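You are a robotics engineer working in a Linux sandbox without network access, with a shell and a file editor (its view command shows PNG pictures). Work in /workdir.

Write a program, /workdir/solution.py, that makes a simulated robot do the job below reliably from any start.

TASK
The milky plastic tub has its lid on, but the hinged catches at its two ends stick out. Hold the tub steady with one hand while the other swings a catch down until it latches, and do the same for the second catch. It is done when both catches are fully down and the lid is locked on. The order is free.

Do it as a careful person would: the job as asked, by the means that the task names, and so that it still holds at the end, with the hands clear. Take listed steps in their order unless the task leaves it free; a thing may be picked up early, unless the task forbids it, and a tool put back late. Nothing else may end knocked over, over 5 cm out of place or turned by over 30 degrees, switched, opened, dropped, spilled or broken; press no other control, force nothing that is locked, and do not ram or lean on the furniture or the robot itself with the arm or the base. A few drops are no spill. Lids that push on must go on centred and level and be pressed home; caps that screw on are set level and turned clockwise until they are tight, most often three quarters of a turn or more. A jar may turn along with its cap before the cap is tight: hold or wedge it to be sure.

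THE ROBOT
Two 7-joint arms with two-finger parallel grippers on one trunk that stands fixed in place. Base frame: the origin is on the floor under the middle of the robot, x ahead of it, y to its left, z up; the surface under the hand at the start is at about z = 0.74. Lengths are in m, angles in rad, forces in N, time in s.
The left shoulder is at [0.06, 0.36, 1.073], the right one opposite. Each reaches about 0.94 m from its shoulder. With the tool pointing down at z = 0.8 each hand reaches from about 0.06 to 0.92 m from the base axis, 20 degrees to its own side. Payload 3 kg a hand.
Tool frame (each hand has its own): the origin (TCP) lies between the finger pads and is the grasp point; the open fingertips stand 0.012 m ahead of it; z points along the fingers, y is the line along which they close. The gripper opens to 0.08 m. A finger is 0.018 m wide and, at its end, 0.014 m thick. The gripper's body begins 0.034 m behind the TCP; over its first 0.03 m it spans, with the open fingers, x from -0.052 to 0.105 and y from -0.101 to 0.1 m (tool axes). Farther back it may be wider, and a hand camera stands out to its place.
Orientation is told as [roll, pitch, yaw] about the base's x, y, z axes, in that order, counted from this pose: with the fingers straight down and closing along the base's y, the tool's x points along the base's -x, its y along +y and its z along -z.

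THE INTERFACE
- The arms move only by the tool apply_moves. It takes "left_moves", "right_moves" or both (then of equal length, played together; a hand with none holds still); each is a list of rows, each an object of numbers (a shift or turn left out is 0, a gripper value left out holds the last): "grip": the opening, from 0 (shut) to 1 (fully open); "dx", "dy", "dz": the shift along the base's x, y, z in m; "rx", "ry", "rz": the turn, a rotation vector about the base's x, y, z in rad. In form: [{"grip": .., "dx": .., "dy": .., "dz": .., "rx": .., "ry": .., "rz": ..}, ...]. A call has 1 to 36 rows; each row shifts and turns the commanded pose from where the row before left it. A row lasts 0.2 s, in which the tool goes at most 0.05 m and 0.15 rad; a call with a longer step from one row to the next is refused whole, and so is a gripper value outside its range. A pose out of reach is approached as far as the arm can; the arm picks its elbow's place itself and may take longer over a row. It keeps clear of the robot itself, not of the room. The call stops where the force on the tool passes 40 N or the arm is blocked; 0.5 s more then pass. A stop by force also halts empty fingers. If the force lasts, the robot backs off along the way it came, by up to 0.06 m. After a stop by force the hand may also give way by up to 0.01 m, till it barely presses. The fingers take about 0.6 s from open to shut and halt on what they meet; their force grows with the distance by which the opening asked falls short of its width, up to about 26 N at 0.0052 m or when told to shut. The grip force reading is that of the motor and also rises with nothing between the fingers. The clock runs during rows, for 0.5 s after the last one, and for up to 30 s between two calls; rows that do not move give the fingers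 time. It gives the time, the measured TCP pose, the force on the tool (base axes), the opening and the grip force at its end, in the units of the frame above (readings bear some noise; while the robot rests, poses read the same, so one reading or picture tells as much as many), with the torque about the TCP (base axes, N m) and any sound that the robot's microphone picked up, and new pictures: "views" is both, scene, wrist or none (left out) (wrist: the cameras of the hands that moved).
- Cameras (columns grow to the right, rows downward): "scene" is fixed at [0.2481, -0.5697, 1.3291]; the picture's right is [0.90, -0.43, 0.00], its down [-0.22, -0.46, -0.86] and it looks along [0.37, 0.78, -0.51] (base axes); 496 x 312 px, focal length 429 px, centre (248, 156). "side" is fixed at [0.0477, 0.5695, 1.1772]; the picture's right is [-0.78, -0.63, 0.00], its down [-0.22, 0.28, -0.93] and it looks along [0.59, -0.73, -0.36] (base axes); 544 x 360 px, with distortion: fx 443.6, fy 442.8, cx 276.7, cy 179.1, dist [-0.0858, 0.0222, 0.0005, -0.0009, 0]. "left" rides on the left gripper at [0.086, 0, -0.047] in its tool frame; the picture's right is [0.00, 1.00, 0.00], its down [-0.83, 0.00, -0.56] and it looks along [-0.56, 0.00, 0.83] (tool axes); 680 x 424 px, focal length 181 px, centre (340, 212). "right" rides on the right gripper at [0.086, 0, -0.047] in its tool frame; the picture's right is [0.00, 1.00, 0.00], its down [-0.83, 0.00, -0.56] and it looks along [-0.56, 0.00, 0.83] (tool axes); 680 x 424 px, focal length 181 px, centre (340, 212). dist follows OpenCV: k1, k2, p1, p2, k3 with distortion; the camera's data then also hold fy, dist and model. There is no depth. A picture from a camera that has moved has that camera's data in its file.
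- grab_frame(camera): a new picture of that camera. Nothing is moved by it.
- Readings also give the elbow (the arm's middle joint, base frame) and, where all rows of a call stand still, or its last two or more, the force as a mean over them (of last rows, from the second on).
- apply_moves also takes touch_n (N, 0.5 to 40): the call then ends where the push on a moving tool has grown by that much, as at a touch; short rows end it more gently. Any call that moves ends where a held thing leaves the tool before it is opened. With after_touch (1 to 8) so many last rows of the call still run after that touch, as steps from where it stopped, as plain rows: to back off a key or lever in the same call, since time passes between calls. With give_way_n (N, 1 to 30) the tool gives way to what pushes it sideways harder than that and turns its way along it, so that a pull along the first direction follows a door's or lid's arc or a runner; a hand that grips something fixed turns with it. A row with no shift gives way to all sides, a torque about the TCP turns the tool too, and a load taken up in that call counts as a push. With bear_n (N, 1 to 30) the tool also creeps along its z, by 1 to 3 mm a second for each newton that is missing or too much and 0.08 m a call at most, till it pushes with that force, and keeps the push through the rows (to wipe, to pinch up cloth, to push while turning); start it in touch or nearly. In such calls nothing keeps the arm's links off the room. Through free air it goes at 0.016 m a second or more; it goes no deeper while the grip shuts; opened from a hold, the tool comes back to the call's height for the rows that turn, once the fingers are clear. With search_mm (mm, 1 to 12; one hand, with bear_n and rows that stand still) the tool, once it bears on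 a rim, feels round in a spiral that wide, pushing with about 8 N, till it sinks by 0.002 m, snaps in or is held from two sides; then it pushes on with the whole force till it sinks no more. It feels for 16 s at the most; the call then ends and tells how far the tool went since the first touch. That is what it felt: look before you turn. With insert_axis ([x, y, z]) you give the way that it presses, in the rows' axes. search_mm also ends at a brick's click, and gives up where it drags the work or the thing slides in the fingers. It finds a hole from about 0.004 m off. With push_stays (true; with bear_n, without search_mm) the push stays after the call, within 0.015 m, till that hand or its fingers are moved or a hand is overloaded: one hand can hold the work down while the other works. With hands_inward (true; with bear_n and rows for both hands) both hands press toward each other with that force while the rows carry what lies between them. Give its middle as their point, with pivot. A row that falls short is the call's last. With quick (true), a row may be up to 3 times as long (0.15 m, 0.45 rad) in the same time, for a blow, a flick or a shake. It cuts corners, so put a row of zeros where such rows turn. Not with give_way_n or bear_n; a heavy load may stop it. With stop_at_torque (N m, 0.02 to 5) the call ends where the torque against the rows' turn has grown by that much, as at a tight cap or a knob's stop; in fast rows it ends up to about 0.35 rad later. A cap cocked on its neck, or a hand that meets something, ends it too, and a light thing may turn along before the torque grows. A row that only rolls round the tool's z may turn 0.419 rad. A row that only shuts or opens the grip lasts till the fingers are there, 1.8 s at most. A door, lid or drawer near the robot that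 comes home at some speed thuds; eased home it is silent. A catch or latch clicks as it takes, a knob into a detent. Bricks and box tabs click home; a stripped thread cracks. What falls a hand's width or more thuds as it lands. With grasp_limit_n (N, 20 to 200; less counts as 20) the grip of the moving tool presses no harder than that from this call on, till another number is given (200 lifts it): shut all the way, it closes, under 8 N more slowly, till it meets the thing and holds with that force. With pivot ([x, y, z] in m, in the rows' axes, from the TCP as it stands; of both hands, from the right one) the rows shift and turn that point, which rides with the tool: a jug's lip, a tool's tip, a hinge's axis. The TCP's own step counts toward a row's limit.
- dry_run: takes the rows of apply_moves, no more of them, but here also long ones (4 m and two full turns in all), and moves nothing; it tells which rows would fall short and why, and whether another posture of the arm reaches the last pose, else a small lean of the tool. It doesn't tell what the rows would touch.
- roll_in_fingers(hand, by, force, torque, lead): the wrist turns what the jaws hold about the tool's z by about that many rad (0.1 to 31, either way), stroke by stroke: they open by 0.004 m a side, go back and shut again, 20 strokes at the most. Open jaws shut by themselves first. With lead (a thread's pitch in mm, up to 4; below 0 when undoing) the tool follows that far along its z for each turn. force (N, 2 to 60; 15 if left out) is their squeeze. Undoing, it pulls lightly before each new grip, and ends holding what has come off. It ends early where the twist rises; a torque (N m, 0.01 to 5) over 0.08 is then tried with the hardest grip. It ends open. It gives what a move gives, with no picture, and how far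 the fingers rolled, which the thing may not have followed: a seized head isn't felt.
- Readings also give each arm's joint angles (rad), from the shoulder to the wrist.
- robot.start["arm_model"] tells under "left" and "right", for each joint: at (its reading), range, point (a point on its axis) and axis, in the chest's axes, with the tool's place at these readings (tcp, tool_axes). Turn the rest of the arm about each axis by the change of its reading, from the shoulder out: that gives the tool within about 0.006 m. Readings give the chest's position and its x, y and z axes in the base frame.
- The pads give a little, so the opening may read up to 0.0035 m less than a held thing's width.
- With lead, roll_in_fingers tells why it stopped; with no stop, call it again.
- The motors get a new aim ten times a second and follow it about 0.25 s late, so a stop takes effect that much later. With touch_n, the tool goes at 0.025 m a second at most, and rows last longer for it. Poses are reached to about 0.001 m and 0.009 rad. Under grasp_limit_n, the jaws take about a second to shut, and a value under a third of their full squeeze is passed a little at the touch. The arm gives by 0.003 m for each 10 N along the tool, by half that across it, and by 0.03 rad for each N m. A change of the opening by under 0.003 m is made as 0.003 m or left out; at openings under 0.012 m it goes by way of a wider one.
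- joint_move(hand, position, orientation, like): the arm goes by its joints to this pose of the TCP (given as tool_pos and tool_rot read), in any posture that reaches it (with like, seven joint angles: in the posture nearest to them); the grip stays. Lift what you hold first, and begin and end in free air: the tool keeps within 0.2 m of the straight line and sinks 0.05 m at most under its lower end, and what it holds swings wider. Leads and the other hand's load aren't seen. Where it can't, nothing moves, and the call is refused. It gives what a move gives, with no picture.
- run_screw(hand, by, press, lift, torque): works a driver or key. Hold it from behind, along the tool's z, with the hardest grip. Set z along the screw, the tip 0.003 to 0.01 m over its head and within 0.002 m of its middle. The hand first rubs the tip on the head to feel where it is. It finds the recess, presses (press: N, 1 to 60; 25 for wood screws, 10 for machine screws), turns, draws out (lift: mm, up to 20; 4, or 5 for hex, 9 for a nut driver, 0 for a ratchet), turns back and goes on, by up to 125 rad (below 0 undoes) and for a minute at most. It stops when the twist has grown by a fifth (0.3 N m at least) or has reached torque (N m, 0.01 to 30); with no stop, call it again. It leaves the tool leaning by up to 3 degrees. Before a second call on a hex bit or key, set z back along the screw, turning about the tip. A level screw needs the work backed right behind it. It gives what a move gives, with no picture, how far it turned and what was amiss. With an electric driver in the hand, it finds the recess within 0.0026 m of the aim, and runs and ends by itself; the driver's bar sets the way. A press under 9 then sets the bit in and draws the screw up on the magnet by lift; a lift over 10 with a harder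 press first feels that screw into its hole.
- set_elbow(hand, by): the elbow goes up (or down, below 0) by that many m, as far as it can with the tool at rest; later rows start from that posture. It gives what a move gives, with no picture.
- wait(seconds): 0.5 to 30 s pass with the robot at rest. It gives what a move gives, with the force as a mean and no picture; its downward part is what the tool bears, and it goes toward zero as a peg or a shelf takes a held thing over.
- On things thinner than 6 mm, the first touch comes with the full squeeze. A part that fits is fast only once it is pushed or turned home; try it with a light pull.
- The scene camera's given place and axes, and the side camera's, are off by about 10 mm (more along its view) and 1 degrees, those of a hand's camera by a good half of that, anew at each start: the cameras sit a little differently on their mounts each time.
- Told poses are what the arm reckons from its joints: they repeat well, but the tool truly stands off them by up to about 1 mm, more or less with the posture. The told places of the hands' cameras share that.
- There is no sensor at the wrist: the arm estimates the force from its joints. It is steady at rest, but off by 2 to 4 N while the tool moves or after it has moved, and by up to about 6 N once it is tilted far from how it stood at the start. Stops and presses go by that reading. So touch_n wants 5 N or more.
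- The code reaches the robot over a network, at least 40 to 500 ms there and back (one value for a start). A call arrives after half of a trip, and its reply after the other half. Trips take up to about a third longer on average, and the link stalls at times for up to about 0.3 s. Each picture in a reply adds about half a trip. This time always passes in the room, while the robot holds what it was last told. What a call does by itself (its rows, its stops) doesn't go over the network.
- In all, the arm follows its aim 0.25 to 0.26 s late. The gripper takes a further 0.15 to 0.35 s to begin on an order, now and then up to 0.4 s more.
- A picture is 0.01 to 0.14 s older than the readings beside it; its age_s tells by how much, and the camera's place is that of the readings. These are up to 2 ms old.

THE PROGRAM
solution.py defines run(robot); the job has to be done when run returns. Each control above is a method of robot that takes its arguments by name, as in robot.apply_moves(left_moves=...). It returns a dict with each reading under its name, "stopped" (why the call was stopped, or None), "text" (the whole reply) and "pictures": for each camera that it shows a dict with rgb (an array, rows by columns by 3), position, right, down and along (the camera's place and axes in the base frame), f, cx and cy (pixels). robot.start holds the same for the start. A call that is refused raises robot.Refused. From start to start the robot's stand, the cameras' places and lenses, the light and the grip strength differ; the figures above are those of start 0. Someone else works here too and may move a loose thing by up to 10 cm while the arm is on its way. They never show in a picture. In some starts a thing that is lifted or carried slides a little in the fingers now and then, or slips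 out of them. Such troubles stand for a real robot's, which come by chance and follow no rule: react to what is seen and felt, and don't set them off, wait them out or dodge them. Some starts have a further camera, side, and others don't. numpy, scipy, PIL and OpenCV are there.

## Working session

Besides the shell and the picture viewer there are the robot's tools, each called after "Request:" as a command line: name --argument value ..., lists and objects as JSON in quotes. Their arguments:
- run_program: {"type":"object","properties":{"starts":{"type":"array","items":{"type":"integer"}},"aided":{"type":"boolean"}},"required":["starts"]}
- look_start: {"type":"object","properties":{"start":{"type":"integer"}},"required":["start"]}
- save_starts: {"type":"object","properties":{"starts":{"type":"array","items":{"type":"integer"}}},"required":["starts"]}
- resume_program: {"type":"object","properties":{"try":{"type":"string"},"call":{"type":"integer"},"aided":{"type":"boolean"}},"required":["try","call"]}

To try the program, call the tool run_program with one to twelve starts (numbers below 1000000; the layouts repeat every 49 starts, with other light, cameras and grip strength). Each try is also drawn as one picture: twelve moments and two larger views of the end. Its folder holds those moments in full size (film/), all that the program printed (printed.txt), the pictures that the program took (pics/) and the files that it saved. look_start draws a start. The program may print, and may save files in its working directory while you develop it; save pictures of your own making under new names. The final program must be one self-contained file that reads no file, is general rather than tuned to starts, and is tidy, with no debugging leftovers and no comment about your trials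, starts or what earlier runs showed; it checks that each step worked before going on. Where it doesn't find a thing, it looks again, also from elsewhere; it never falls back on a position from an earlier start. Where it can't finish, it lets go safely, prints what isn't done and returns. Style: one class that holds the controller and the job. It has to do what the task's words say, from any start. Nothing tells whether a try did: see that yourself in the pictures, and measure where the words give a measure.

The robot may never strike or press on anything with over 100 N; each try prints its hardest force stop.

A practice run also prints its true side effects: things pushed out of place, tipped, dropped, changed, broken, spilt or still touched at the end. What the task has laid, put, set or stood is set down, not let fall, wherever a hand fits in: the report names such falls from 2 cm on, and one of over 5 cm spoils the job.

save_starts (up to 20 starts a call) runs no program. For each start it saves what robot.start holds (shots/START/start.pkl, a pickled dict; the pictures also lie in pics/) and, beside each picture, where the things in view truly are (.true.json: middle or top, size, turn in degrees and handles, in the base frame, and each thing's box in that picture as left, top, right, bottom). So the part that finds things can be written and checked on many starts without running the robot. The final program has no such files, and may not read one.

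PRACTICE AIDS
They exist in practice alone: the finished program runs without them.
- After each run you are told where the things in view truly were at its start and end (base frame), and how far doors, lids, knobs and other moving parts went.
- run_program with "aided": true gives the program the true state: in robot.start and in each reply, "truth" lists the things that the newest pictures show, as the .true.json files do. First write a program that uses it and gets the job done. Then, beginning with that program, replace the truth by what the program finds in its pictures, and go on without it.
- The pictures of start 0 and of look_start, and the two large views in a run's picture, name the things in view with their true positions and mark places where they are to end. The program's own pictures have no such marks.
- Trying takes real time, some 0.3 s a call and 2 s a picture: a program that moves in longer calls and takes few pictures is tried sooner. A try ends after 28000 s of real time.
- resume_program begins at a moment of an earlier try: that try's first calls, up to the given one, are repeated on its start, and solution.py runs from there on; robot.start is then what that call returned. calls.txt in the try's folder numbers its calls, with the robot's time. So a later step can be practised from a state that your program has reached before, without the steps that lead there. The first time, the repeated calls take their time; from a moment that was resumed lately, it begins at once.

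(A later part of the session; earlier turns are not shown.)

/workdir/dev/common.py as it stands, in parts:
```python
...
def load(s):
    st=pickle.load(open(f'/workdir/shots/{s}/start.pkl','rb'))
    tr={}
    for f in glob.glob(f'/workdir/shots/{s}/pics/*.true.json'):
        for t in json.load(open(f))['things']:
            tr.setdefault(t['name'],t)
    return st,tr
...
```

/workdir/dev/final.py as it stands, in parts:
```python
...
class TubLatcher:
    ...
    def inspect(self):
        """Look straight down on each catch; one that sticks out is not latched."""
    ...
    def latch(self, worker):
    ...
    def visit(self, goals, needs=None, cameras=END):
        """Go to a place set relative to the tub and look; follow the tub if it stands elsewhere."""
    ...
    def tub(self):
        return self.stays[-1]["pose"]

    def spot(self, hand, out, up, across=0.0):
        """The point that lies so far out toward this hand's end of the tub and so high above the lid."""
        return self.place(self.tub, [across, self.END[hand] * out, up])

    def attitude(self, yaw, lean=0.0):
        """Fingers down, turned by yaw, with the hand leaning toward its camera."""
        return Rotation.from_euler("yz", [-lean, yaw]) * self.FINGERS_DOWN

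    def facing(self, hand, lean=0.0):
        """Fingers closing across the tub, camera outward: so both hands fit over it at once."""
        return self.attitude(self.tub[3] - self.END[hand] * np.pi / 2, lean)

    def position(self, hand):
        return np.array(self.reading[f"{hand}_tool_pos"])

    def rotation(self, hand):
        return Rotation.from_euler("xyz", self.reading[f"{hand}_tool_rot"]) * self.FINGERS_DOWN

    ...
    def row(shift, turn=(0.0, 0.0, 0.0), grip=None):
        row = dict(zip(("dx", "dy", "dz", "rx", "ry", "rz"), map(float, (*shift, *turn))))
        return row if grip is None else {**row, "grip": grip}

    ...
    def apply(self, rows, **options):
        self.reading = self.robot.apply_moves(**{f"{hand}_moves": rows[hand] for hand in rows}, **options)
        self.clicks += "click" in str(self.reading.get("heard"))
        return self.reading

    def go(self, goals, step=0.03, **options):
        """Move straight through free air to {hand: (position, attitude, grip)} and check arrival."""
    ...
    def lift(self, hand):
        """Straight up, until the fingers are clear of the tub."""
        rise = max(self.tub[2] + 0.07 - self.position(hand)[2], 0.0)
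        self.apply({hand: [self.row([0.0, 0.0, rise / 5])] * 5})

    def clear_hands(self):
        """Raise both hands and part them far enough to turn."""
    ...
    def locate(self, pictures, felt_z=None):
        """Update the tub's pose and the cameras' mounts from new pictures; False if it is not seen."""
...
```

```bash
cd /workdir && wc -l dev/final.py && cat dev/final.py
```

```text
491 dev/final.py
"""Latch both catches of the milky tub.

The hand cameras find the tub by its outline. One hand presses on the lid while the other swings
the catch at its own end down and pushes it home; then the hands change roles. A catch counts as
latched when it has clicked (or borne a firm push) and is seen from above to lie flat.

Tub frame: the origin is the middle of the lid's top, x runs across the tub, y toward the left
hand's end and z up. A tub pose is [x, y, z, yaw] in the base frame.
"""

import cv2
import numpy as np
from scipy.optimize import least_squares
from scipy.spatial.transform import Rotation


class TubLatcher:
    END = {"left": 1, "right": -1}
    OTHER = {"left": "right", "right": "left"}

    # The tub. Outlines are (half width, half length, corner radius, height).
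    LID = (0.0454, 0.0656, 0.0176, -0.0045)
    FOOT = (0.0384, 0.0582, 0.012, -0.032)
    CATCH_HALF_WIDTH = 0.028
    CATCH_OUT = 0.082               # reach of a raised catch from the tub's middle
    CATCH_DOWN = 0.071              # a catch that reaches less far than this lies flat

    # The robot.
    TABLE_Z = 0.74
    FINGERS_DOWN = Rotation.from_matrix(np.diag([-1.0, 1.0, -1.0]))
    FINGERTIP = 0.012
    PUSHING_EDGE = np.array([-0.009, 0.0, 0.012])     # fingertip edge away from the camera
    TURNING_GAP = 0.26              # between the hands while they turn about the vertical
    MOUNT_SPREAD = np.array([0.004, 0.004, 0.008, 0.008, 0.008, 0.008])   # camera shift and turn
    VIEWPOINTS = ((0.55, 0.0), (0.42, 0.0), (0.70, 0.0), (0.55, 0.2), (0.55, -0.2))

    # The job. The swing is the pushing edge's way: (out from the tub's middle, above the lid).
    HOLD_OUT = 0.03
    HOLD_FORCE = 15.0
    FIRM_PUSH = 8.0
    LEAN = 0.12
    SWING = ((0.074, 0.013), (0.074, 0.009), (0.074, 0.005), (0.074, 0.001), (0.074, -0.003),
             (0.0735, -0.007), (0.072, -0.010), (0.070, -0.011), (0.068, -0.011),
             (0.0665, -0.011), (0.0655, -0.011))
    SWINGS_PER_CATCH = 3
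    ROUNDS = 12

    def __init__(self, robot):
        self.robot = robot
        self.reading = robot.start
        self.clicks = 0
        self.mounts = {hand: np.zeros(6) for hand in self.END}
        self.stays = []             # each place where the tub has stood, with its sightings
        self.in_sight = {}
        self.latched = {hand: False for hand in self.END}
        self.swings = {hand: 0 for hand in self.END}

    # ---------------------------------------------------------------- the job

    def run(self):
        self.locate(self.reading["pictures"])
        self.work()
        try:
            self.clear_hands()
        except (RuntimeError, self.robot.Refused) as trouble:
            print(f"The hands could not be moved well clear: {trouble}")
        undone = [hand for hand in self.END if not self.latched[hand]]
        if undone:
            print(f"Not done: not confirmed latched: the {' and the '.join(undone)} catch.")
        else:
            print("Done: both catches are down and the lid is locked on.")

    def work(self):
        """Inspect and latch in turn; after any trouble, start over from a fresh approach."""
        in_place = False
        for _ in range(self.ROUNDS):
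            try:
                if not in_place:
                    self.approach()
                    in_place = True
                self.inspect()
                due = [hand for hand in self.END
                       if not self.latched[hand] and self.swings[hand] < self.SWINGS_PER_CATCH]
                if not due:
                    return
                self.latch(min(due, key=self.swings.get))
            except (RuntimeError, self.robot.Refused) as trouble:
                print(f"Setback: {trouble}")
                in_place = False
                if not self.stays and not self.in_sight:
                    return

    def approach(self):
        """Look from beside the tub, then turn the hands to face each other along it.

        Seeing the tub before and after that quarter turn shows how the cameras sit on the hands.
        """
        self.clear_hands()
        if not self.in_sight:
            self.search()
        self.visit(lambda: {hand: (self.spot(hand, 0.13, 0.13, 0.06), self.attitude(self.tub[3]), 1.0)
                            for hand in self.END})
        self.go({hand: (self.spot(hand, 0.13, 0.13), self.facing(hand), 1.0) for hand in self.END})

    def search(self):
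        for x, y in self.VIEWPOINTS:
            reply = self.go({hand: ([x, y + 0.14 * end, self.TABLE_Z + 0.24], self.attitude(0.0), 1.0)
                             for hand, end in self.END.items()}, views="wrist")
            if self.locate(reply["pictures"]):
                return
        raise RuntimeError("the tub was not found")

    def inspect(self):
        """Look straight down on each catch; one that sticks out is not latched."""
        for hand, other in self.OTHER.items():
            self.visit(lambda: {hand: (self.spot(hand, -0.015, 0.09), self.facing(hand), 1.0),
                                other: (self.spot(other, 0.13, 0.13), self.facing(other), 1.0)},
                       needs=hand)
            reach = self.catch_reach(self.in_sight[hand])
            print(f"The {hand} catch reaches {1000 * (reach - self.LID[1]):.0f} mm beyond the lid.")
            if reach > self.CATCH_DOWN:
                self.latched[hand] = False

    def latch(self, worker):
        holder = self.OTHER[worker]
        self.visit(lambda: {holder: (self.spot(holder, self.HOLD_OUT, 0.05), self.facing(holder), 0.5),
                            worker: (self.spot(worker, 0.085, 0.07), self.facing(worker, self.LEAN), 1.0)},
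                   needs=worker, cameras=[worker])
        try:
            self.hold(holder)
            self.swing(worker)
        finally:
            self.lift(holder)

    def hold(self, holder):
        """Set the fingertips down on the lid, leave them pressing, and check where they stand."""
        target = self.spot(holder, self.HOLD_OUT, self.FINGERTIP)
        self.go({holder: (target + [0, 0, 0.02], self.facing(holder), None)}, step=0.01)
        rows = self.rows_along(holder, np.linspace(self.position(holder), target - [0, 0, 0.014], 18)[1:])
        if not self.apply({holder: rows}, touch_n=7.0)["stopped"]:
            raise RuntimeError("the holding hand felt no lid")
        self.apply({holder: [{}] * 6}, bear_n=self.HOLD_FORCE, push_stays=True)
        if abs(self.position(holder)[2] - target[2]) > 0.014:
            raise RuntimeError("the holding hand does not stand at the lid's height")
        pictures = self.robot.grab_frame(camera=self.OTHER[holder])["pictures"]
        if not self.locate(pictures, felt_z=self.position(holder)[2] - self.FINGERTIP):
            raise RuntimeError("the tub is not seen under the holding hand")
        if np.linalg.norm(self.position(holder) - self.spot(holder, self.HOLD_OUT, self.FINGERTIP)) > 0.01:
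            raise RuntimeError("the tub is no longer centred under the holding hand")

    def swing(self, worker):
        """With shut fingers, press the catch down along its arc and in against the tub."""
        attitude = self.facing(worker, self.LEAN)
        way = [self.spot(worker, out, up) - attitude.apply(self.PUSHING_EDGE) for out, up in self.SWING]
        outward = self.spot(worker, 1.0, 0.0) - self.tub[:3]
        self.go({worker: (way[0], attitude, 0.0)}, step=0.01)
        self.apply({worker: [{"grip": 0.0}]})
        if self.reading[f"{worker}_finger_gap"] > 0.005:
            raise RuntimeError("the working hand's fingers did not shut")
        if self.force(self.OTHER[worker])[2] < self.HOLD_FORCE / 2:
            raise RuntimeError("the holding hand no longer presses on the lid")

        self.swings[worker] += 1
        clicks, idle = self.clicks, self.force(worker)
        firm = False
        try:
            self.apply({worker: self.rows_along(worker, way[1:]) + [{}] * 2}, touch_n=14.0)
            for _ in range(6):
                if self.clicks > clicks or self.position(worker)[2] > way[-1][2] + 0.004:
                    break
                firm = (self.force(worker) - idle) @ outward > self.FIRM_PUSH
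                if firm:
                    break
                self.apply({worker: [self.row(-0.0015 * outward), {}, {}]})
        finally:
            self.apply({worker: [self.row(0.006 * outward)] * 2})
            self.lift(worker)
        clicked = self.clicks > clicks
        self.latched[worker] = bool(clicked or firm)
        print(f"The {worker} catch was swung down {'and clicked' if clicked else 'but did not click'}.")

    def visit(self, goals, needs=None, cameras=END):
        """Go to a place set relative to the tub and look; follow the tub if it stands elsewhere."""
        for _ in range(4):
            aimed_at = self.tub.copy()
            pictures = self.go(goals(), views="wrist")["pictures"]
            if not self.locate({hand: pictures[hand] for hand in cameras if hand in pictures}):
                raise RuntimeError("the tub is out of sight")
            if self.same_pose(self.tub, aimed_at, 0.012, 0.07) and needs in (None, *self.in_sight):
                return
        raise RuntimeError("no steady view of the tub")

    # ---------------------------------------------------------------- moving

    @property
    def tub(self):
        return self.stays[-1]["pose"]

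    def spot(self, hand, out, up, across=0.0):
        """The point that lies so far out toward this hand's end of the tub and so high above the lid."""
        return self.place(self.tub, [across, self.END[hand] * out, up])

    def attitude(self, yaw, lean=0.0):
        """Fingers down, turned by yaw, with the hand leaning toward its camera."""
        return Rotation.from_euler("yz", [-lean, yaw]) * self.FINGERS_DOWN

    def facing(self, hand, lean=0.0):
        """Fingers closing across the tub, camera outward: so both hands fit over it at once."""
        return self.attitude(self.tub[3] - self.END[hand] * np.pi / 2, lean)

    def position(self, hand):
        return np.array(self.reading[f"{hand}_tool_pos"])

    def rotation(self, hand):
        return Rotation.from_euler("xyz", self.reading[f"{hand}_tool_rot"]) * self.FINGERS_DOWN

    def force(self, hand):
        return np.array(self.reading[f"{hand}_force"])

    @staticmethod
    def row(shift, turn=(0.0, 0.0, 0.0), grip=None):
        row = dict(zip(("dx", "dy", "dz", "rx", "ry", "rz"), map(float, (*shift, *turn))))
        return row if grip is None else {**row, "grip": grip}

    def rows_along(self, hand, points):
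        return [self.row(shift) for shift in np.diff([self.position(hand), *points], axis=0)]

    def apply(self, rows, **options):
        self.reading = self.robot.apply_moves(**{f"{hand}_moves": rows[hand] for hand in rows}, **options)
        self.clicks += "click" in str(self.reading.get("heard"))
        return self.reading

    def go(self, goals, step=0.03, **options):
        """Move straight through free air to {hand: (position, attitude, grip)} and check arrival."""
        legs = {hand: (point - self.position(hand), (attitude * self.rotation(hand).inv()).as_rotvec(), grip)
                for hand, (point, attitude, grip) in goals.items()}
        count = 1 + int(max(max(np.linalg.norm(shift) / step, np.linalg.norm(turn) / 0.12)
                            for shift, turn, _ in legs.values()))
        reply = self.apply({hand: [self.row(shift / count, turn / count, grip)] * count + [{}]
                            for hand, (shift, turn, grip) in legs.items()}, **options)
        if reply["stopped"]:
            raise RuntimeError(f"a move was stopped ({reply['stopped']})")
        for hand, (point, _, _) in goals.items():
            if np.linalg.norm(self.position(hand) - point) > 0.015:
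                raise RuntimeError(f"the {hand} hand fell short")
        return reply

    def lift(self, hand):
        """Straight up, until the fingers are clear of the tub."""
        rise = max(self.tub[2] + 0.07 - self.position(hand)[2], 0.0)
        self.apply({hand: [self.row([0.0, 0.0, rise / 5])] * 5})

    def clear_hands(self):
        """Raise both hands and part them far enough to turn."""
        apart = (self.position("left") - self.position("right")) * [1, 1, 0]
        gap = np.linalg.norm(apart)
        goals = {}
        for hand, end in self.END.items():
            point = self.position(hand) + end * apart / gap * max(self.TURNING_GAP - gap, 0.0) / 2
            point[2] = max(point[2], self.TABLE_Z + 0.19)
            goals[hand] = (point, self.rotation(hand), 1.0)
        self.go(goals)

    # ---------------------------------------------------------------- placing the tub

    def locate(self, pictures, felt_z=None):
        """Update the tub's pose and the cameras' mounts from new pictures; False if it is not seen."""
        self.in_sight = {}
        guess = self.tub if self.stays else None
        found = []
        for hand in self.END:
            sighting = self.find(hand, pictures[hand], guess) if hand in pictures else None
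            if sighting:
                found.append(sighting)
                guess = sighting["pose"]
        if not found:
            return False
        best = max(found, key=lambda sighting: sighting["support"])
        stay = {"pose": best["pose"], "felt_z": felt_z,
                "sightings": [s for s in found if self.same_pose(s["pose"], best["pose"], 0.03, 0.15)]}
        self.stays.append(stay)
        self.adjust()
        if not stay["sightings"]:
            return False
        self.in_sight = {sighting["hand"]: sighting for sighting in stay["sightings"]}
        if len(self.stays) > 1 and self.same_pose(self.tub, self.stays[-2]["pose"], 0.004, 0.025):
            earlier = self.stays.pop(-2)
            stay["sightings"] += earlier["sightings"]
            stay["felt_z"] = felt_z or earlier["felt_z"]
            self.adjust()
        return True

    @staticmethod
    def same_pose(a, b, shift, turn):
        return np.linalg.norm(a[:2] - b[:2]) < shift and abs(a[3] - b[3]) < turn

    def adjust(self):
        """Fit the mounts and the tub's poses to all sightings, dropping any that disagree."""
        def unpack(values):
            return dict(zip(self.END, values[:12].reshape(2, 6))), values[12:].reshape(-1, 4)

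        def misfits(values):
            mounts, poses = unpack(values)
            return [(stay, index, self.misfit(sighting, mounts[sighting["hand"]], pose))
                    for stay, pose in zip(self.stays, poses)
                    for index, sighting in enumerate(stay["sightings"])]

        def residuals(values):
            mounts, poses = unpack(values)
            heights = [(pose[2] - stay["felt_z"]) / 0.0005 if stay["felt_z"]
                       else (pose[2] + self.FOOT[3] - self.TABLE_Z) / 0.004
                       for stay, pose in zip(self.stays, poses)]
            return np.concatenate([heights, *(mount / self.MOUNT_SPREAD for mount in mounts.values()),
                                   *(pixels / 2 for _, _, pixels in misfits(values))])

        while self.stays:
            start = np.concatenate([*self.mounts.values(), *(stay["pose"] for stay in self.stays)])
            values = least_squares(residuals, start, x_scale=0.005, max_nfev=25).x
            stay, index, pixels = max(misfits(values), key=lambda entry: np.mean(entry[2] ** 2))
            if np.sqrt(np.mean(pixels ** 2)) < 2.0:
                self.mounts, poses = unpack(values)
                for stay, pose in zip(self.stays, poses):
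                    stay["pose"] = pose
                return
            del stay["sightings"][index]
            self.stays = [stay for stay in self.stays if stay["sightings"]]

    # ---------------------------------------------------------------- seeing

    def find(self, hand, picture, guess):
        """Trace the tub where it is expected, or else at the likeliest places in the picture."""
        view = self.view(picture)
        if guess is not None:
            sighting = self.trace(hand, view, guess)
            if sighting:
                return sighting
        for pose in self.candidates(hand, view):
            if guess is not None:
                pose[3] += np.pi * np.round((guess[3] - pose[3]) / np.pi)
            sighting = self.trace(hand, view, pose)
            if sighting:
                return sighting
        return None

    @staticmethod
    def view(picture):
        """A picture's camera data and its milkiness: high where pale and grey, low where coloured."""
        rgb = picture["rgb"].astype(np.float32)
        milk = cv2.GaussianBlur(2 * rgb.min(axis=2) - rgb.max(axis=2), (0, 0), 0.6)
        lens = np.array([[picture["f"], 0, picture["cx"]],
                         [0, picture.get("fy", picture["f"]), picture["cy"]], [0, 0, 1]])
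        if picture.get("dist") is not None:
            milk = cv2.undistort(milk, lens, np.array(picture["dist"], float))
        return {"milk": milk, "lens": lens, "position": np.array(picture["position"]),
                "axes": np.array([picture["right"], picture["down"], picture["along"]])}

    @staticmethod
    def place(pose, points):
        """From the tub frame to the base frame."""
        cos, sin = np.cos(pose[3]), np.sin(pose[3])
        return np.asarray(points) @ np.array([[cos, sin, 0], [-sin, cos, 0], [0, 0, 1]]) + pose[:3]

    @staticmethod
    def project(view, mount, points):
        """From the base frame to pixels, for a camera that sits off its told place by mount."""
        local = ((points - view["position"]) @ view["axes"].T - mount[:3]) @ cv2.Rodrigues(mount[3:])[0]
        return (local @ view["lens"].T)[..., :2] / np.maximum(local[..., 2:], 1e-4)

    @staticmethod
    def sample(view, pixels, outside=np.nan):
        pixels = np.clip(pixels, -1e4, 1e4).astype(np.float32)
        return cv2.remap(view["milk"], pixels[..., 0], pixels[..., 1], cv2.INTER_LINEAR,
                         borderValue=float(outside))

    @staticmethod
    def outline(half_width, half_length, radius, height):
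        """Points round a rounded rectangle in the tub frame, and their outward normals."""
        turns = np.radians(np.arange(7.5, 90, 15))
        arc = np.c_[np.cos(turns), np.sin(turns)]
        core = np.array([half_width, half_length]) - radius
        side = np.c_[np.full(10, half_width), (np.arange(10) + 0.5) / 10 * core[1]]
        end = np.c_[(5.5 - np.arange(6)) / 6 * core[0], np.full(6, half_length)]
        quarter = np.r_[side, core + radius * arc, end], np.r_[[[1, 0]] * 10, arc, [[0, 1]] * 6]
        points, normals = (np.vstack([(part * [x, y])[::x * y] for x, y in ((1, 1), (-1, 1), (-1, -1), (1, -1))])
                           for part in quarter)
        return np.c_[points, np.full(len(points), height)], np.c_[normals, np.zeros(len(points))]

    def candidates(self, hand, view, count=4, cell=0.003, half=32):
        """Poses at which a lid-shaped patch is much milkier than its surroundings, best first."""
        span = np.arange(-0.5, 0.5, cell)
        x, y = np.meshgrid(view["position"][0] + span, view["position"][1] + span)
        z = self.TABLE_Z - self.FOOT[3]
        pixels = self.project(view, self.mounts[hand], np.dstack([x, y, np.full_like(x, z)]))
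        plan = self.sample(view, pixels, np.percentile(view["milk"], 15))
        yaws = np.radians(np.arange(-90, 90, 7.5))
        scores = []
        for yaw in yaws:
            rim = self.place(np.array([0, 0, 0, yaw]), self.outline(*self.LID)[0])[:, :2] / cell + half
            inner = cv2.fillConvexPoly(np.zeros((2 * half + 1,) * 2, np.float32), rim.round().astype(np.int32), 1)
            outer = cv2.dilate(inner, cv2.getStructuringElement(cv2.MORPH_ELLIPSE, (15, 15))) - inner
            scores.append(cv2.matchTemplate(plan, inner / inner.sum() - outer / outer.sum(), cv2.TM_CCORR))
        best, best_yaw = np.max(scores, axis=0), yaws[np.argmax(scores, axis=0)]
        for _ in range(count):
            row, col = np.unravel_index(best.argmax(), best.shape)
            yield np.array([x[row + half, col + half], y[row + half, col + half], z, best_yaw[row, col]])
            cv2.circle(best, (int(col), int(row)), 15, float(best.min()), -1)

    def silhouette(self, view, mount, pose):
        """The points of lid and foot that border on the background, wherever the catches stand."""
        (lid, lid_normals), (foot, foot_normals) = self.outline(*self.LID), self.outline(*self.FOOT)
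        points, normals = np.r_[lid, foot], np.r_[lid_normals, foot_normals]

        def clear_of(solid, probes):
            solid, probes = (self.project(view, mount, self.place(pose, p)) for p in (solid, probes))
            hull = cv2.convexHull(solid.astype(np.float32))
            return np.array([cv2.pointPolygonTest(hull, (u, v), False) < 0 for u, v in probes.tolist()])

        solids = [lid, np.r_[lid * [0.93, 0.98, 1], foot]]
        for end in self.END.values():
            solids.append([[side * self.CATCH_HALF_WIDTH, end * out, up] for side in (1, -1)
                           for out, up in ((0.06, 0.004), (self.CATCH_OUT, 0.004), (0.068, -0.018))])
        keep = np.all([clear_of(solid, points + 0.0015 * normals) for solid in solids], axis=0)
        keep[len(lid):] &= clear_of(lid * 1.04, foot)
        return points[keep], normals[keep]

    def edges(self, view, mount, pose, reach):
        """Across the expected silhouette, within reach pixels, find where the milkiness drops."""
        points, normals = self.silhouette(view, mount, pose)
        at, ahead, beside = (self.project(view, mount, self.place(pose, points + 1e-4 * shift))
                             for shift in (0.0, np.cross(normals, [0, 0, 1]), normals))
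        across = (ahead - at)[:, ::-1] * [1, -1]
        across *= (np.sign(np.sum(across * (beside - at), axis=1)) / np.linalg.norm(across, axis=1))[:, None]
        steps = np.arange(-reach - 2, reach + 2.1, 0.25)
        profile = self.sample(view, at[:, None] + steps[:, None] * across[:, None])
        drop, steps = np.nan_to_num(profile[:, :-12] - profile[:, 12:]), steps[6:-6]
        peak = np.argmax(drop * (1 - 0.3 * (steps / reach) ** 2), axis=1)
        strength = drop[np.arange(len(at)), peak]
        weight = np.maximum(drop - 0.7 * strength[:, None], 0) * (np.abs(steps - steps[peak, None]) <= 2.5)
        bloom = 0.35                # pixels by which a pale thing looks wider than it is
        offset = weight @ steps / np.maximum(weight.sum(axis=1), 1e-6) - bloom
        return {"view": view, "points": points, "across": across,
                "pixels": at + offset[:, None] * across, "used": strength > 40}

    def misfit(self, edges, mount, pose):
        at = self.project(edges["view"], mount, self.place(pose, edges["points"]))
        return np.sum((at - edges["pixels"]) * edges["across"], axis=1)[edges["used"]]

    def trace(self, hand, view, guess):
        """Draw the tub's silhouette onto the picture's edges; None unless most of it fits."""
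        def unpack(values):
            return (self.mounts[hand] + values[:6] * self.MOUNT_SPREAD,
                    guess + values[6:] * [0.02, 0.02, 0.002, 0.2])

        def residuals(values, edges, reach):
            off = self.misfit(edges, *unpack(values)) * 5 / reach
            return np.r_[np.sign(off) * np.sqrt(np.log1p(off ** 2)), 0.7 * values]

        if (guess[:3] - view["position"]) @ view["axes"][2] < 0.06:
            return None
        values = np.zeros(10)
        for reach in (14, 9, 5, 3, 3):
            edges = self.edges(view, *unpack(values), reach)
            if edges["used"].sum() < 20:
                return None
            values = least_squares(residuals, values, args=(edges, reach), method="lm", max_nfev=200).x
        mount, pose = unpack(values)
        edges["used"][edges["used"]] = np.abs(self.misfit(edges, mount, pose)) < 1.0
        support = edges["used"].mean()
        if support < 0.7 or np.abs(values[:6]).max() > 4:
            return None
        return {**edges, "hand": hand, "mount": mount, "pose": pose, "support": support}

    def catch_reach(self, sighting):
        """How far from the tub's middle the milky plastic reaches at this hand's end."""
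        outs = np.arange(0.055, 0.09, 0.00025)

        def profile(acrosses):
            across, out = np.meshgrid(acrosses, self.END[sighting["hand"]] * outs)
            points = self.place(sighting["pose"], np.dstack([across, out, np.full_like(out, self.LID[3])]))
            pixels = self.project(sighting["view"], sighting["mount"], points)
            return np.median(self.sample(sighting["view"], pixels, 0.0), axis=1)

        middle = profile(np.linspace(-0.022, 0.022, 45))
        flank = np.linspace(0.033, 0.042, 10)
        background = np.median(profile(np.r_[-flank, flank])[outs > 0.07])
        plastic = middle - background > 0.35 * (np.median(middle[outs < 0.062]) - background)
        return outs[-1] if plastic.all() else outs[np.argmin(plastic)]


def run(robot):
    TubLatcher(robot).run()
```

```bash
cd /workdir && cp solution.py dev/prev_aided_solution.py && cp dev/final.py solution.py && ls
```

```text
dev
pics
runs
shots
solution.py
start0
v
```

Request:
run_program --starts '[100]'

```text
start 100: the program ran to its end; ended at 61 s after 32 calls; force stops 0; side effects: none; picture: runs/007_start100/film.png
truly, at the start (base frame, m): milky spares tub middle [0.58, 0.05, 0.755], turned -90.0 degrees; right catch of the spares tub middle [0.579, -0.021, 0.775], turned to 90.0 degrees (shut 0.0, open 90.0); left catch of the spares tub middle [0.579, 0.121, 0.775], turned to 90.0 degrees (shut 0.0, open 90.0); wheelset middle [0.636, -0.137, 0.752], turned -71.0 degrees; wheel on axle middle [0.658, -0.14, 0.749], turned -115.0 degrees; plain wheel middle [0.665, -0.169, 0.748], turned -42.0 degrees; insulated wheel middle [0.631, -0.157, 0.746], turned -75.0 degrees; bench scale tare button middle [0.504, 0.315, 0.759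], slid to -0.0 (shut 0.0, open 0.002); insulated wheel middle [0.645, -0.165, 0.746], turned -80.0 degrees; insulated wheel middle [0.649, -0.151, 0.746], turned -65.0 degrees; insulated wheel middle [0.667, -0.156, 0.746], turned -31.0 degrees; geared axle middle [0.684, -0.156, 0.748], turned -5.0 degrees; insulated wheel middle [0.656, -0.183, 0.746], turned -38.0 degrees; plain wheel middle [0.684, -0.179, 0.746], turned -70.0 degrees; coupler middle [0.581, -0.158, 0.746], turned -43.0 degrees; coupler middle [0.571, -0.168, 0.746], turned -48.0 degrees
truly, at the end (base frame, m): milky spares tub middle [0.581, 0.05, 0.755], turned -90.0 degrees; right catch of the spares tub middle [0.58, -0.016, 0.763], turned to -0.0 degrees (shut 0.0, open 90.0); left catch of the spares tub middle [0.58, 0.117, 0.763], turned to -0.0 degrees (shut 0.0, open 90.0); spares tub lid middle [0.581, 0.05, 0.771], turned -90.0 degrees; bench scale tare button middle [0.504, 0.315, 0.759], slid to -0.0 (shut 0.0, open 0.002); motor lead middle [0.572, -0.115, 0.745]; bench scale middle [0.59, 0.37, 0.749], turned -90.0 degrees; motor lead middle [0.559, -0.139, 0.762]; motor lead middle [0.528, -0.13, 0.756]; motor lead middle [0.536, -0.127, 0.749]; wheelset middle [0.636, -0.137, 0.752], turned -71.0 degrees; open-frame motor middle [0.543, -0.152, 0.755], turned -109.0 degrees; brass cover plate middle [0.665, 0.15, 0.742], turned -90.0 degrees; coupler middle [0.581, -0.158, 0.746], turned -43.0 degrees; wheel on axle middle [0.658, -0.14, 0.749], turned -115.0 degrees; pinion shaft middle [0.67, -0.137, 0.748], turned -89.0 degrees
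truly, parts that move: right catch of the spares tub turns from 0 (shut) to 90 (open) degrees: 90 at the start, -0 to 90 on the way, -0 at the end; left catch of the spares tub turns from 0 (shut) to 90 (open) degrees: 90 at the start, -0 to 90 on the way, -0 at the end; bench scale tare button slides from 0 (shut) to 2 (open) mm: -0 at the start, -0 to -0 on the way, -0 at the end; motor worm turns from 0 (shut) to 360 (open) degrees: 0 at the start, 0 to 0 on the way, 0 at the end; tool drawer slides from 0 (shut) to 320 (open) mm: 85 at the start, 85 to 85 on the way, 85 at the end
The left catch reaches 16 mm beyond the lid.
The right catch reaches 16 mm beyond the lid.
The left catch was swung down and clicked.
The left catch reaches 3 mm beyond the lid.
The right catch reaches 16 mm beyond the lid.
The right catch was swung down and clicked.
The left catch reaches 3 mm beyond the lid.
The right catch reaches 2 mm beyond the lid.
Done: both catches are down and the lid is locked on.
```

View /workdir/runs/007_start100/film.png

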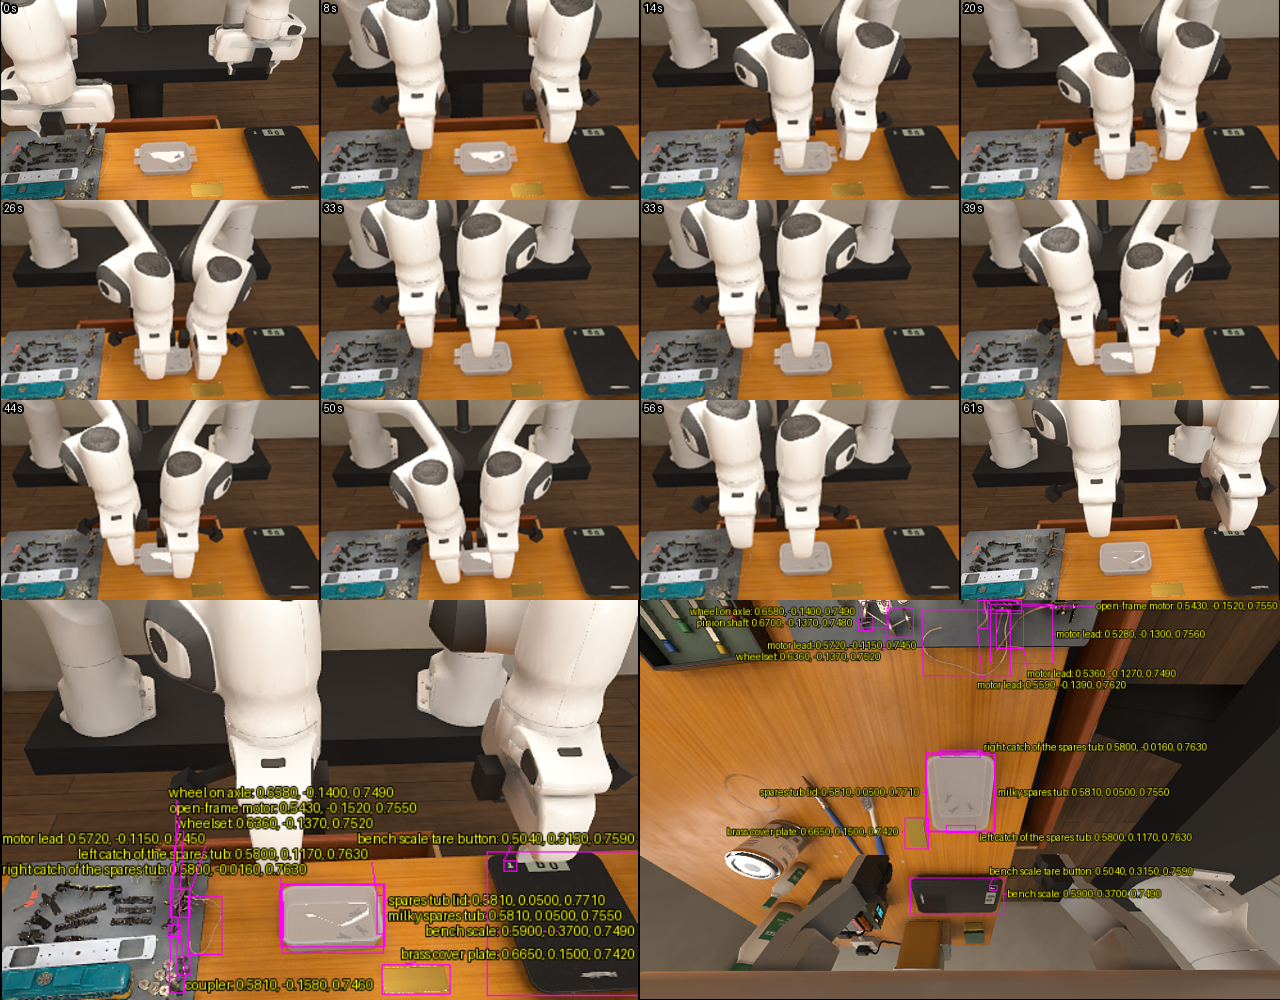

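```bash
cd /workdir && cat runs/007_start100/calls.txt | cut -c1-260; ls runs/007_start100 runs/007_start100/pics
```

```text
1 1.2 s apply_moves
2 3.6 s apply_moves
3 7.5 s apply_moves
4 9.6 s apply_moves
5 11.9 s apply_moves
6 13.7 s apply_moves
7 15.2 s apply_moves
8 18.5 s apply_moves
9 20.3 s apply_moves
10 20.4 s grab_frame
11 22.5 s apply_moves
12 23.3 s apply_moves
13 26.4 s apply_moves
14 27.4 s apply_moves
15 29.1 s apply_moves
16 30.8 s apply_moves
17 32.6 s apply_moves
18 35.1 s apply_moves
19 37.3 s apply_moves
20 38.9 s apply_moves
21 42.1 s apply_moves
22 43.9 s apply_moves
23 44.1 s grab_frame
24 46.2 s apply_moves
25 47.0 s apply_moves
26 50.1 s apply_moves
27 51.1 s apply_moves
28 52.8 s apply_moves
29 54.4 s apply_moves
30 55.9 s apply_moves
31 58.5 s apply_moves
32 60.5 s apply_moves
runs/007_start100:
calls.txt
film
film.png
pics
printed.txt
solution.py

runs/007_start100/pics:
000_left.json
000_left.png
000_right.json
000_right.png
000_scene.json
000_scene.png
000_side.json
000_side.png
002_left.json
002_left.png
002_right.json
002_right.png
005_left.json
005_left.png
005_right.json
005_right.png
006_left.json
006_left.png
006_right.json
006_right.png
007_left.json
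007_left.png
007_right.json
007_right.png
013_left.json
013_left.png
021_left.json
021_left.png
021_right.json
021_right.png
023_left.json
023_left.png
023_right.json
023_right.png
024_left.json
024_left.png
024_right.json
024_right.png
030_right.json
030_right.png
038_left.json
038_left.png
038_right.json
038_right.png
040_left.json
040_left.png
040_right.json
040_right.png
```

```bash
cd /workdir && python3 - <<'E'
import re
s=open('dev/final.py').read()
old=s[s.index("    def run(self):"):s.index("    def inspect(self):")]
new='''    def run(self):
        self.locate(self.reading["pictures"])
        undone = self.work()
        try:
            self.clear_hands()
        except (RuntimeError, self.robot.Refused) as trouble:
            print(f"The hands could not be moved well clear: {trouble}")
        if undone:
            print(f"Not done: not confirmed latched: the {' and the '.join(undone)} catch.")
        else:
            print("Done: both catches are down and the lid is locked on.")

    def work(self):
        """Inspect and latch in turn, approaching afresh after any trouble; return the ends left undone."""
        undone, in_place = list(self.END), False
        for _ in range(self.ROUNDS):
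            try:
                if not in_place:
                    self.clear_hands()
                    if not (self.in_sight or self.search()):
                        print("The tub was not found.")
                        break
                    self.approach()
                    in_place = True
                self.inspect()
                undone = [hand for hand in self.END if not self.latched[hand]]
                due = [hand for hand in undone if self.swings[hand] < self.SWINGS_PER_CATCH]
                if not due:
                    break
                self.latch(min(due, key=self.swings.get))
            except (RuntimeError, self.robot.Refused) as trouble:
                print(f"Setback: {trouble}")
                in_place = False
        return undone

    def search(self):
        """Look for the tub from several places above the table."""
        for x, y in self.VIEWPOINTS:
            reply = self.go({hand: ([x, y + 0.14 * end, self.TABLE_Z + 0.24], self.attitude(0.0), 1.0)
                             for hand, end in self.END.items()}, views="wrist")
            if self.locate(reply["pictures"]):
                return True
        return False

    def approach(self):
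        """Look from beside the tub, then turn the hands to face each other along it.

        Seeing the tub before and after that quarter turn shows how the cameras sit on the hands.
        """
        self.visit(lambda: {hand: (self.spot(hand, 0.13, 0.13, 0.06), self.attitude(self.tub[3]), 1.0)
                            for hand in self.END})
        self.go({hand: (self.spot(hand, 0.13, 0.13), self.facing(hand), 1.0) for hand in self.END})

'''
s=s.replace(old,new)
s=s.replace("rise = max(self.tub[2] + 0.07 - self.position(hand)[2], 0.0)","rise = max(self.TABLE_Z + 0.10 - self.position(hand)[2], 0.0)")
open('dev/final.py','w').write(s)
E
cat > dev/shove_tail.py <<'E'


# ---- development only: move the tub with a hand at some call, put the hands back, and go on
import random


class Shover:
    def __init__(self, robot, plan):
        self._r, self.n, self.plan = robot, 0, plan
        self.ctl = None

    def __getattr__(self, name):
        return getattr(self._r, name)

    def apply_moves(self, **kw):
        self.n += 1
        if self.n == self.plan[0]:
            self.shove()
        return self._r.apply_moves(**kw)

    def shove(self):
        _, shift, turn = self.plan
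        c = TubLatcher(self._r)
        c.reading = self._r.wait(seconds=0.5)
        c.stays = [{"pose": self.ctl.tub.copy()}]
        saved = {h: (c.position(h), c.rotation(h), min(1.0, c.reading[f"{h}_finger_gap"] / 0.08)) for h in c.END}
        c.clear_hands()
        up = {h: (c.position(h), c.rotation(h), 1.0) for h in c.END}
        c.go({"right": (c.spot("right", 0.13, 0.16), c.facing("right"), 1.0),
              "left": (c.spot("left", 0.30, 0.2), c.facing("left"), 1.0)})
        c.go({"right": (c.spot("right", 0.0, 0.035), c.facing("right"), 0.6)})
        c.apply({"right": [c.row([0, 0, -0.002])] * 20}, touch_n=7.0)
        c.apply({"right": [{}] * 4 + [c.row(np.r_[shift, 0] / 28, [0, 0, turn / 28])] * 28 + [{}] * 2}, bear_n=8.0)
        c.lift("right")
        c.go({"right": (c.position("right") + [0, 0, 0.08], c.rotation("right"), 1.0)})
        c.go(up)
        c.go({h: (np.r_[saved[h][0][:2], up[h][0][2]], saved[h][1], saved[h][2]) for h in c.END})
        c.go(saved)
        print("shoved at", c.reading["clock"])


def run(robot):
    rnd = random.Random(int(1e4 * sum(robot.start["left_tool_pos"])) + SEED)
    at = rnd.choice(CALLS)
    d = rnd.uniform(0.04, 0.10)
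    a = rnd.uniform(-1.7, 1.7)
    shift = np.array([d * np.cos(a), np.clip(d * np.sin(a), -0.06, 0.10)])
    turn = rnd.uniform(-TURN, TURN)
    print("plan", at, shift.round(3), round(np.degrees(turn)))
    w = Shover(robot, (at, shift, turn))
    w.ctl = TubLatcher(w)
    w.ctl.run()
    print("tub", w.ctl.tub.round(4), "stays", len(w.ctl.stays))
E
(cat dev/final.py dev/shove_tail.py; echo "SEED=1; CALLS=[2,4,6,7,8,16,19,20,21]; TURN=0.6") > solution.py; python3 -c "import ast;ast.parse(open('/workdir/solution.py').read())"
python3 - <<'E'
import json,glob,collections
c=collections.Counter()
for f in glob.glob('/workdir/shots/*/**/*.true.json',recursive=True):
    d=json.load(open(f))
    items=d if isinstance(d,list) else d.get('things',d)
    for t in items:
        if isinstance(t,dict) and 'catch' in str(t.get('name')):
            c[str({k:v for k,v in t.items() if 'turn' in k or 'to'==k})]+=1
print(c)
E
```

```text
Counter({'{}': 320})
```

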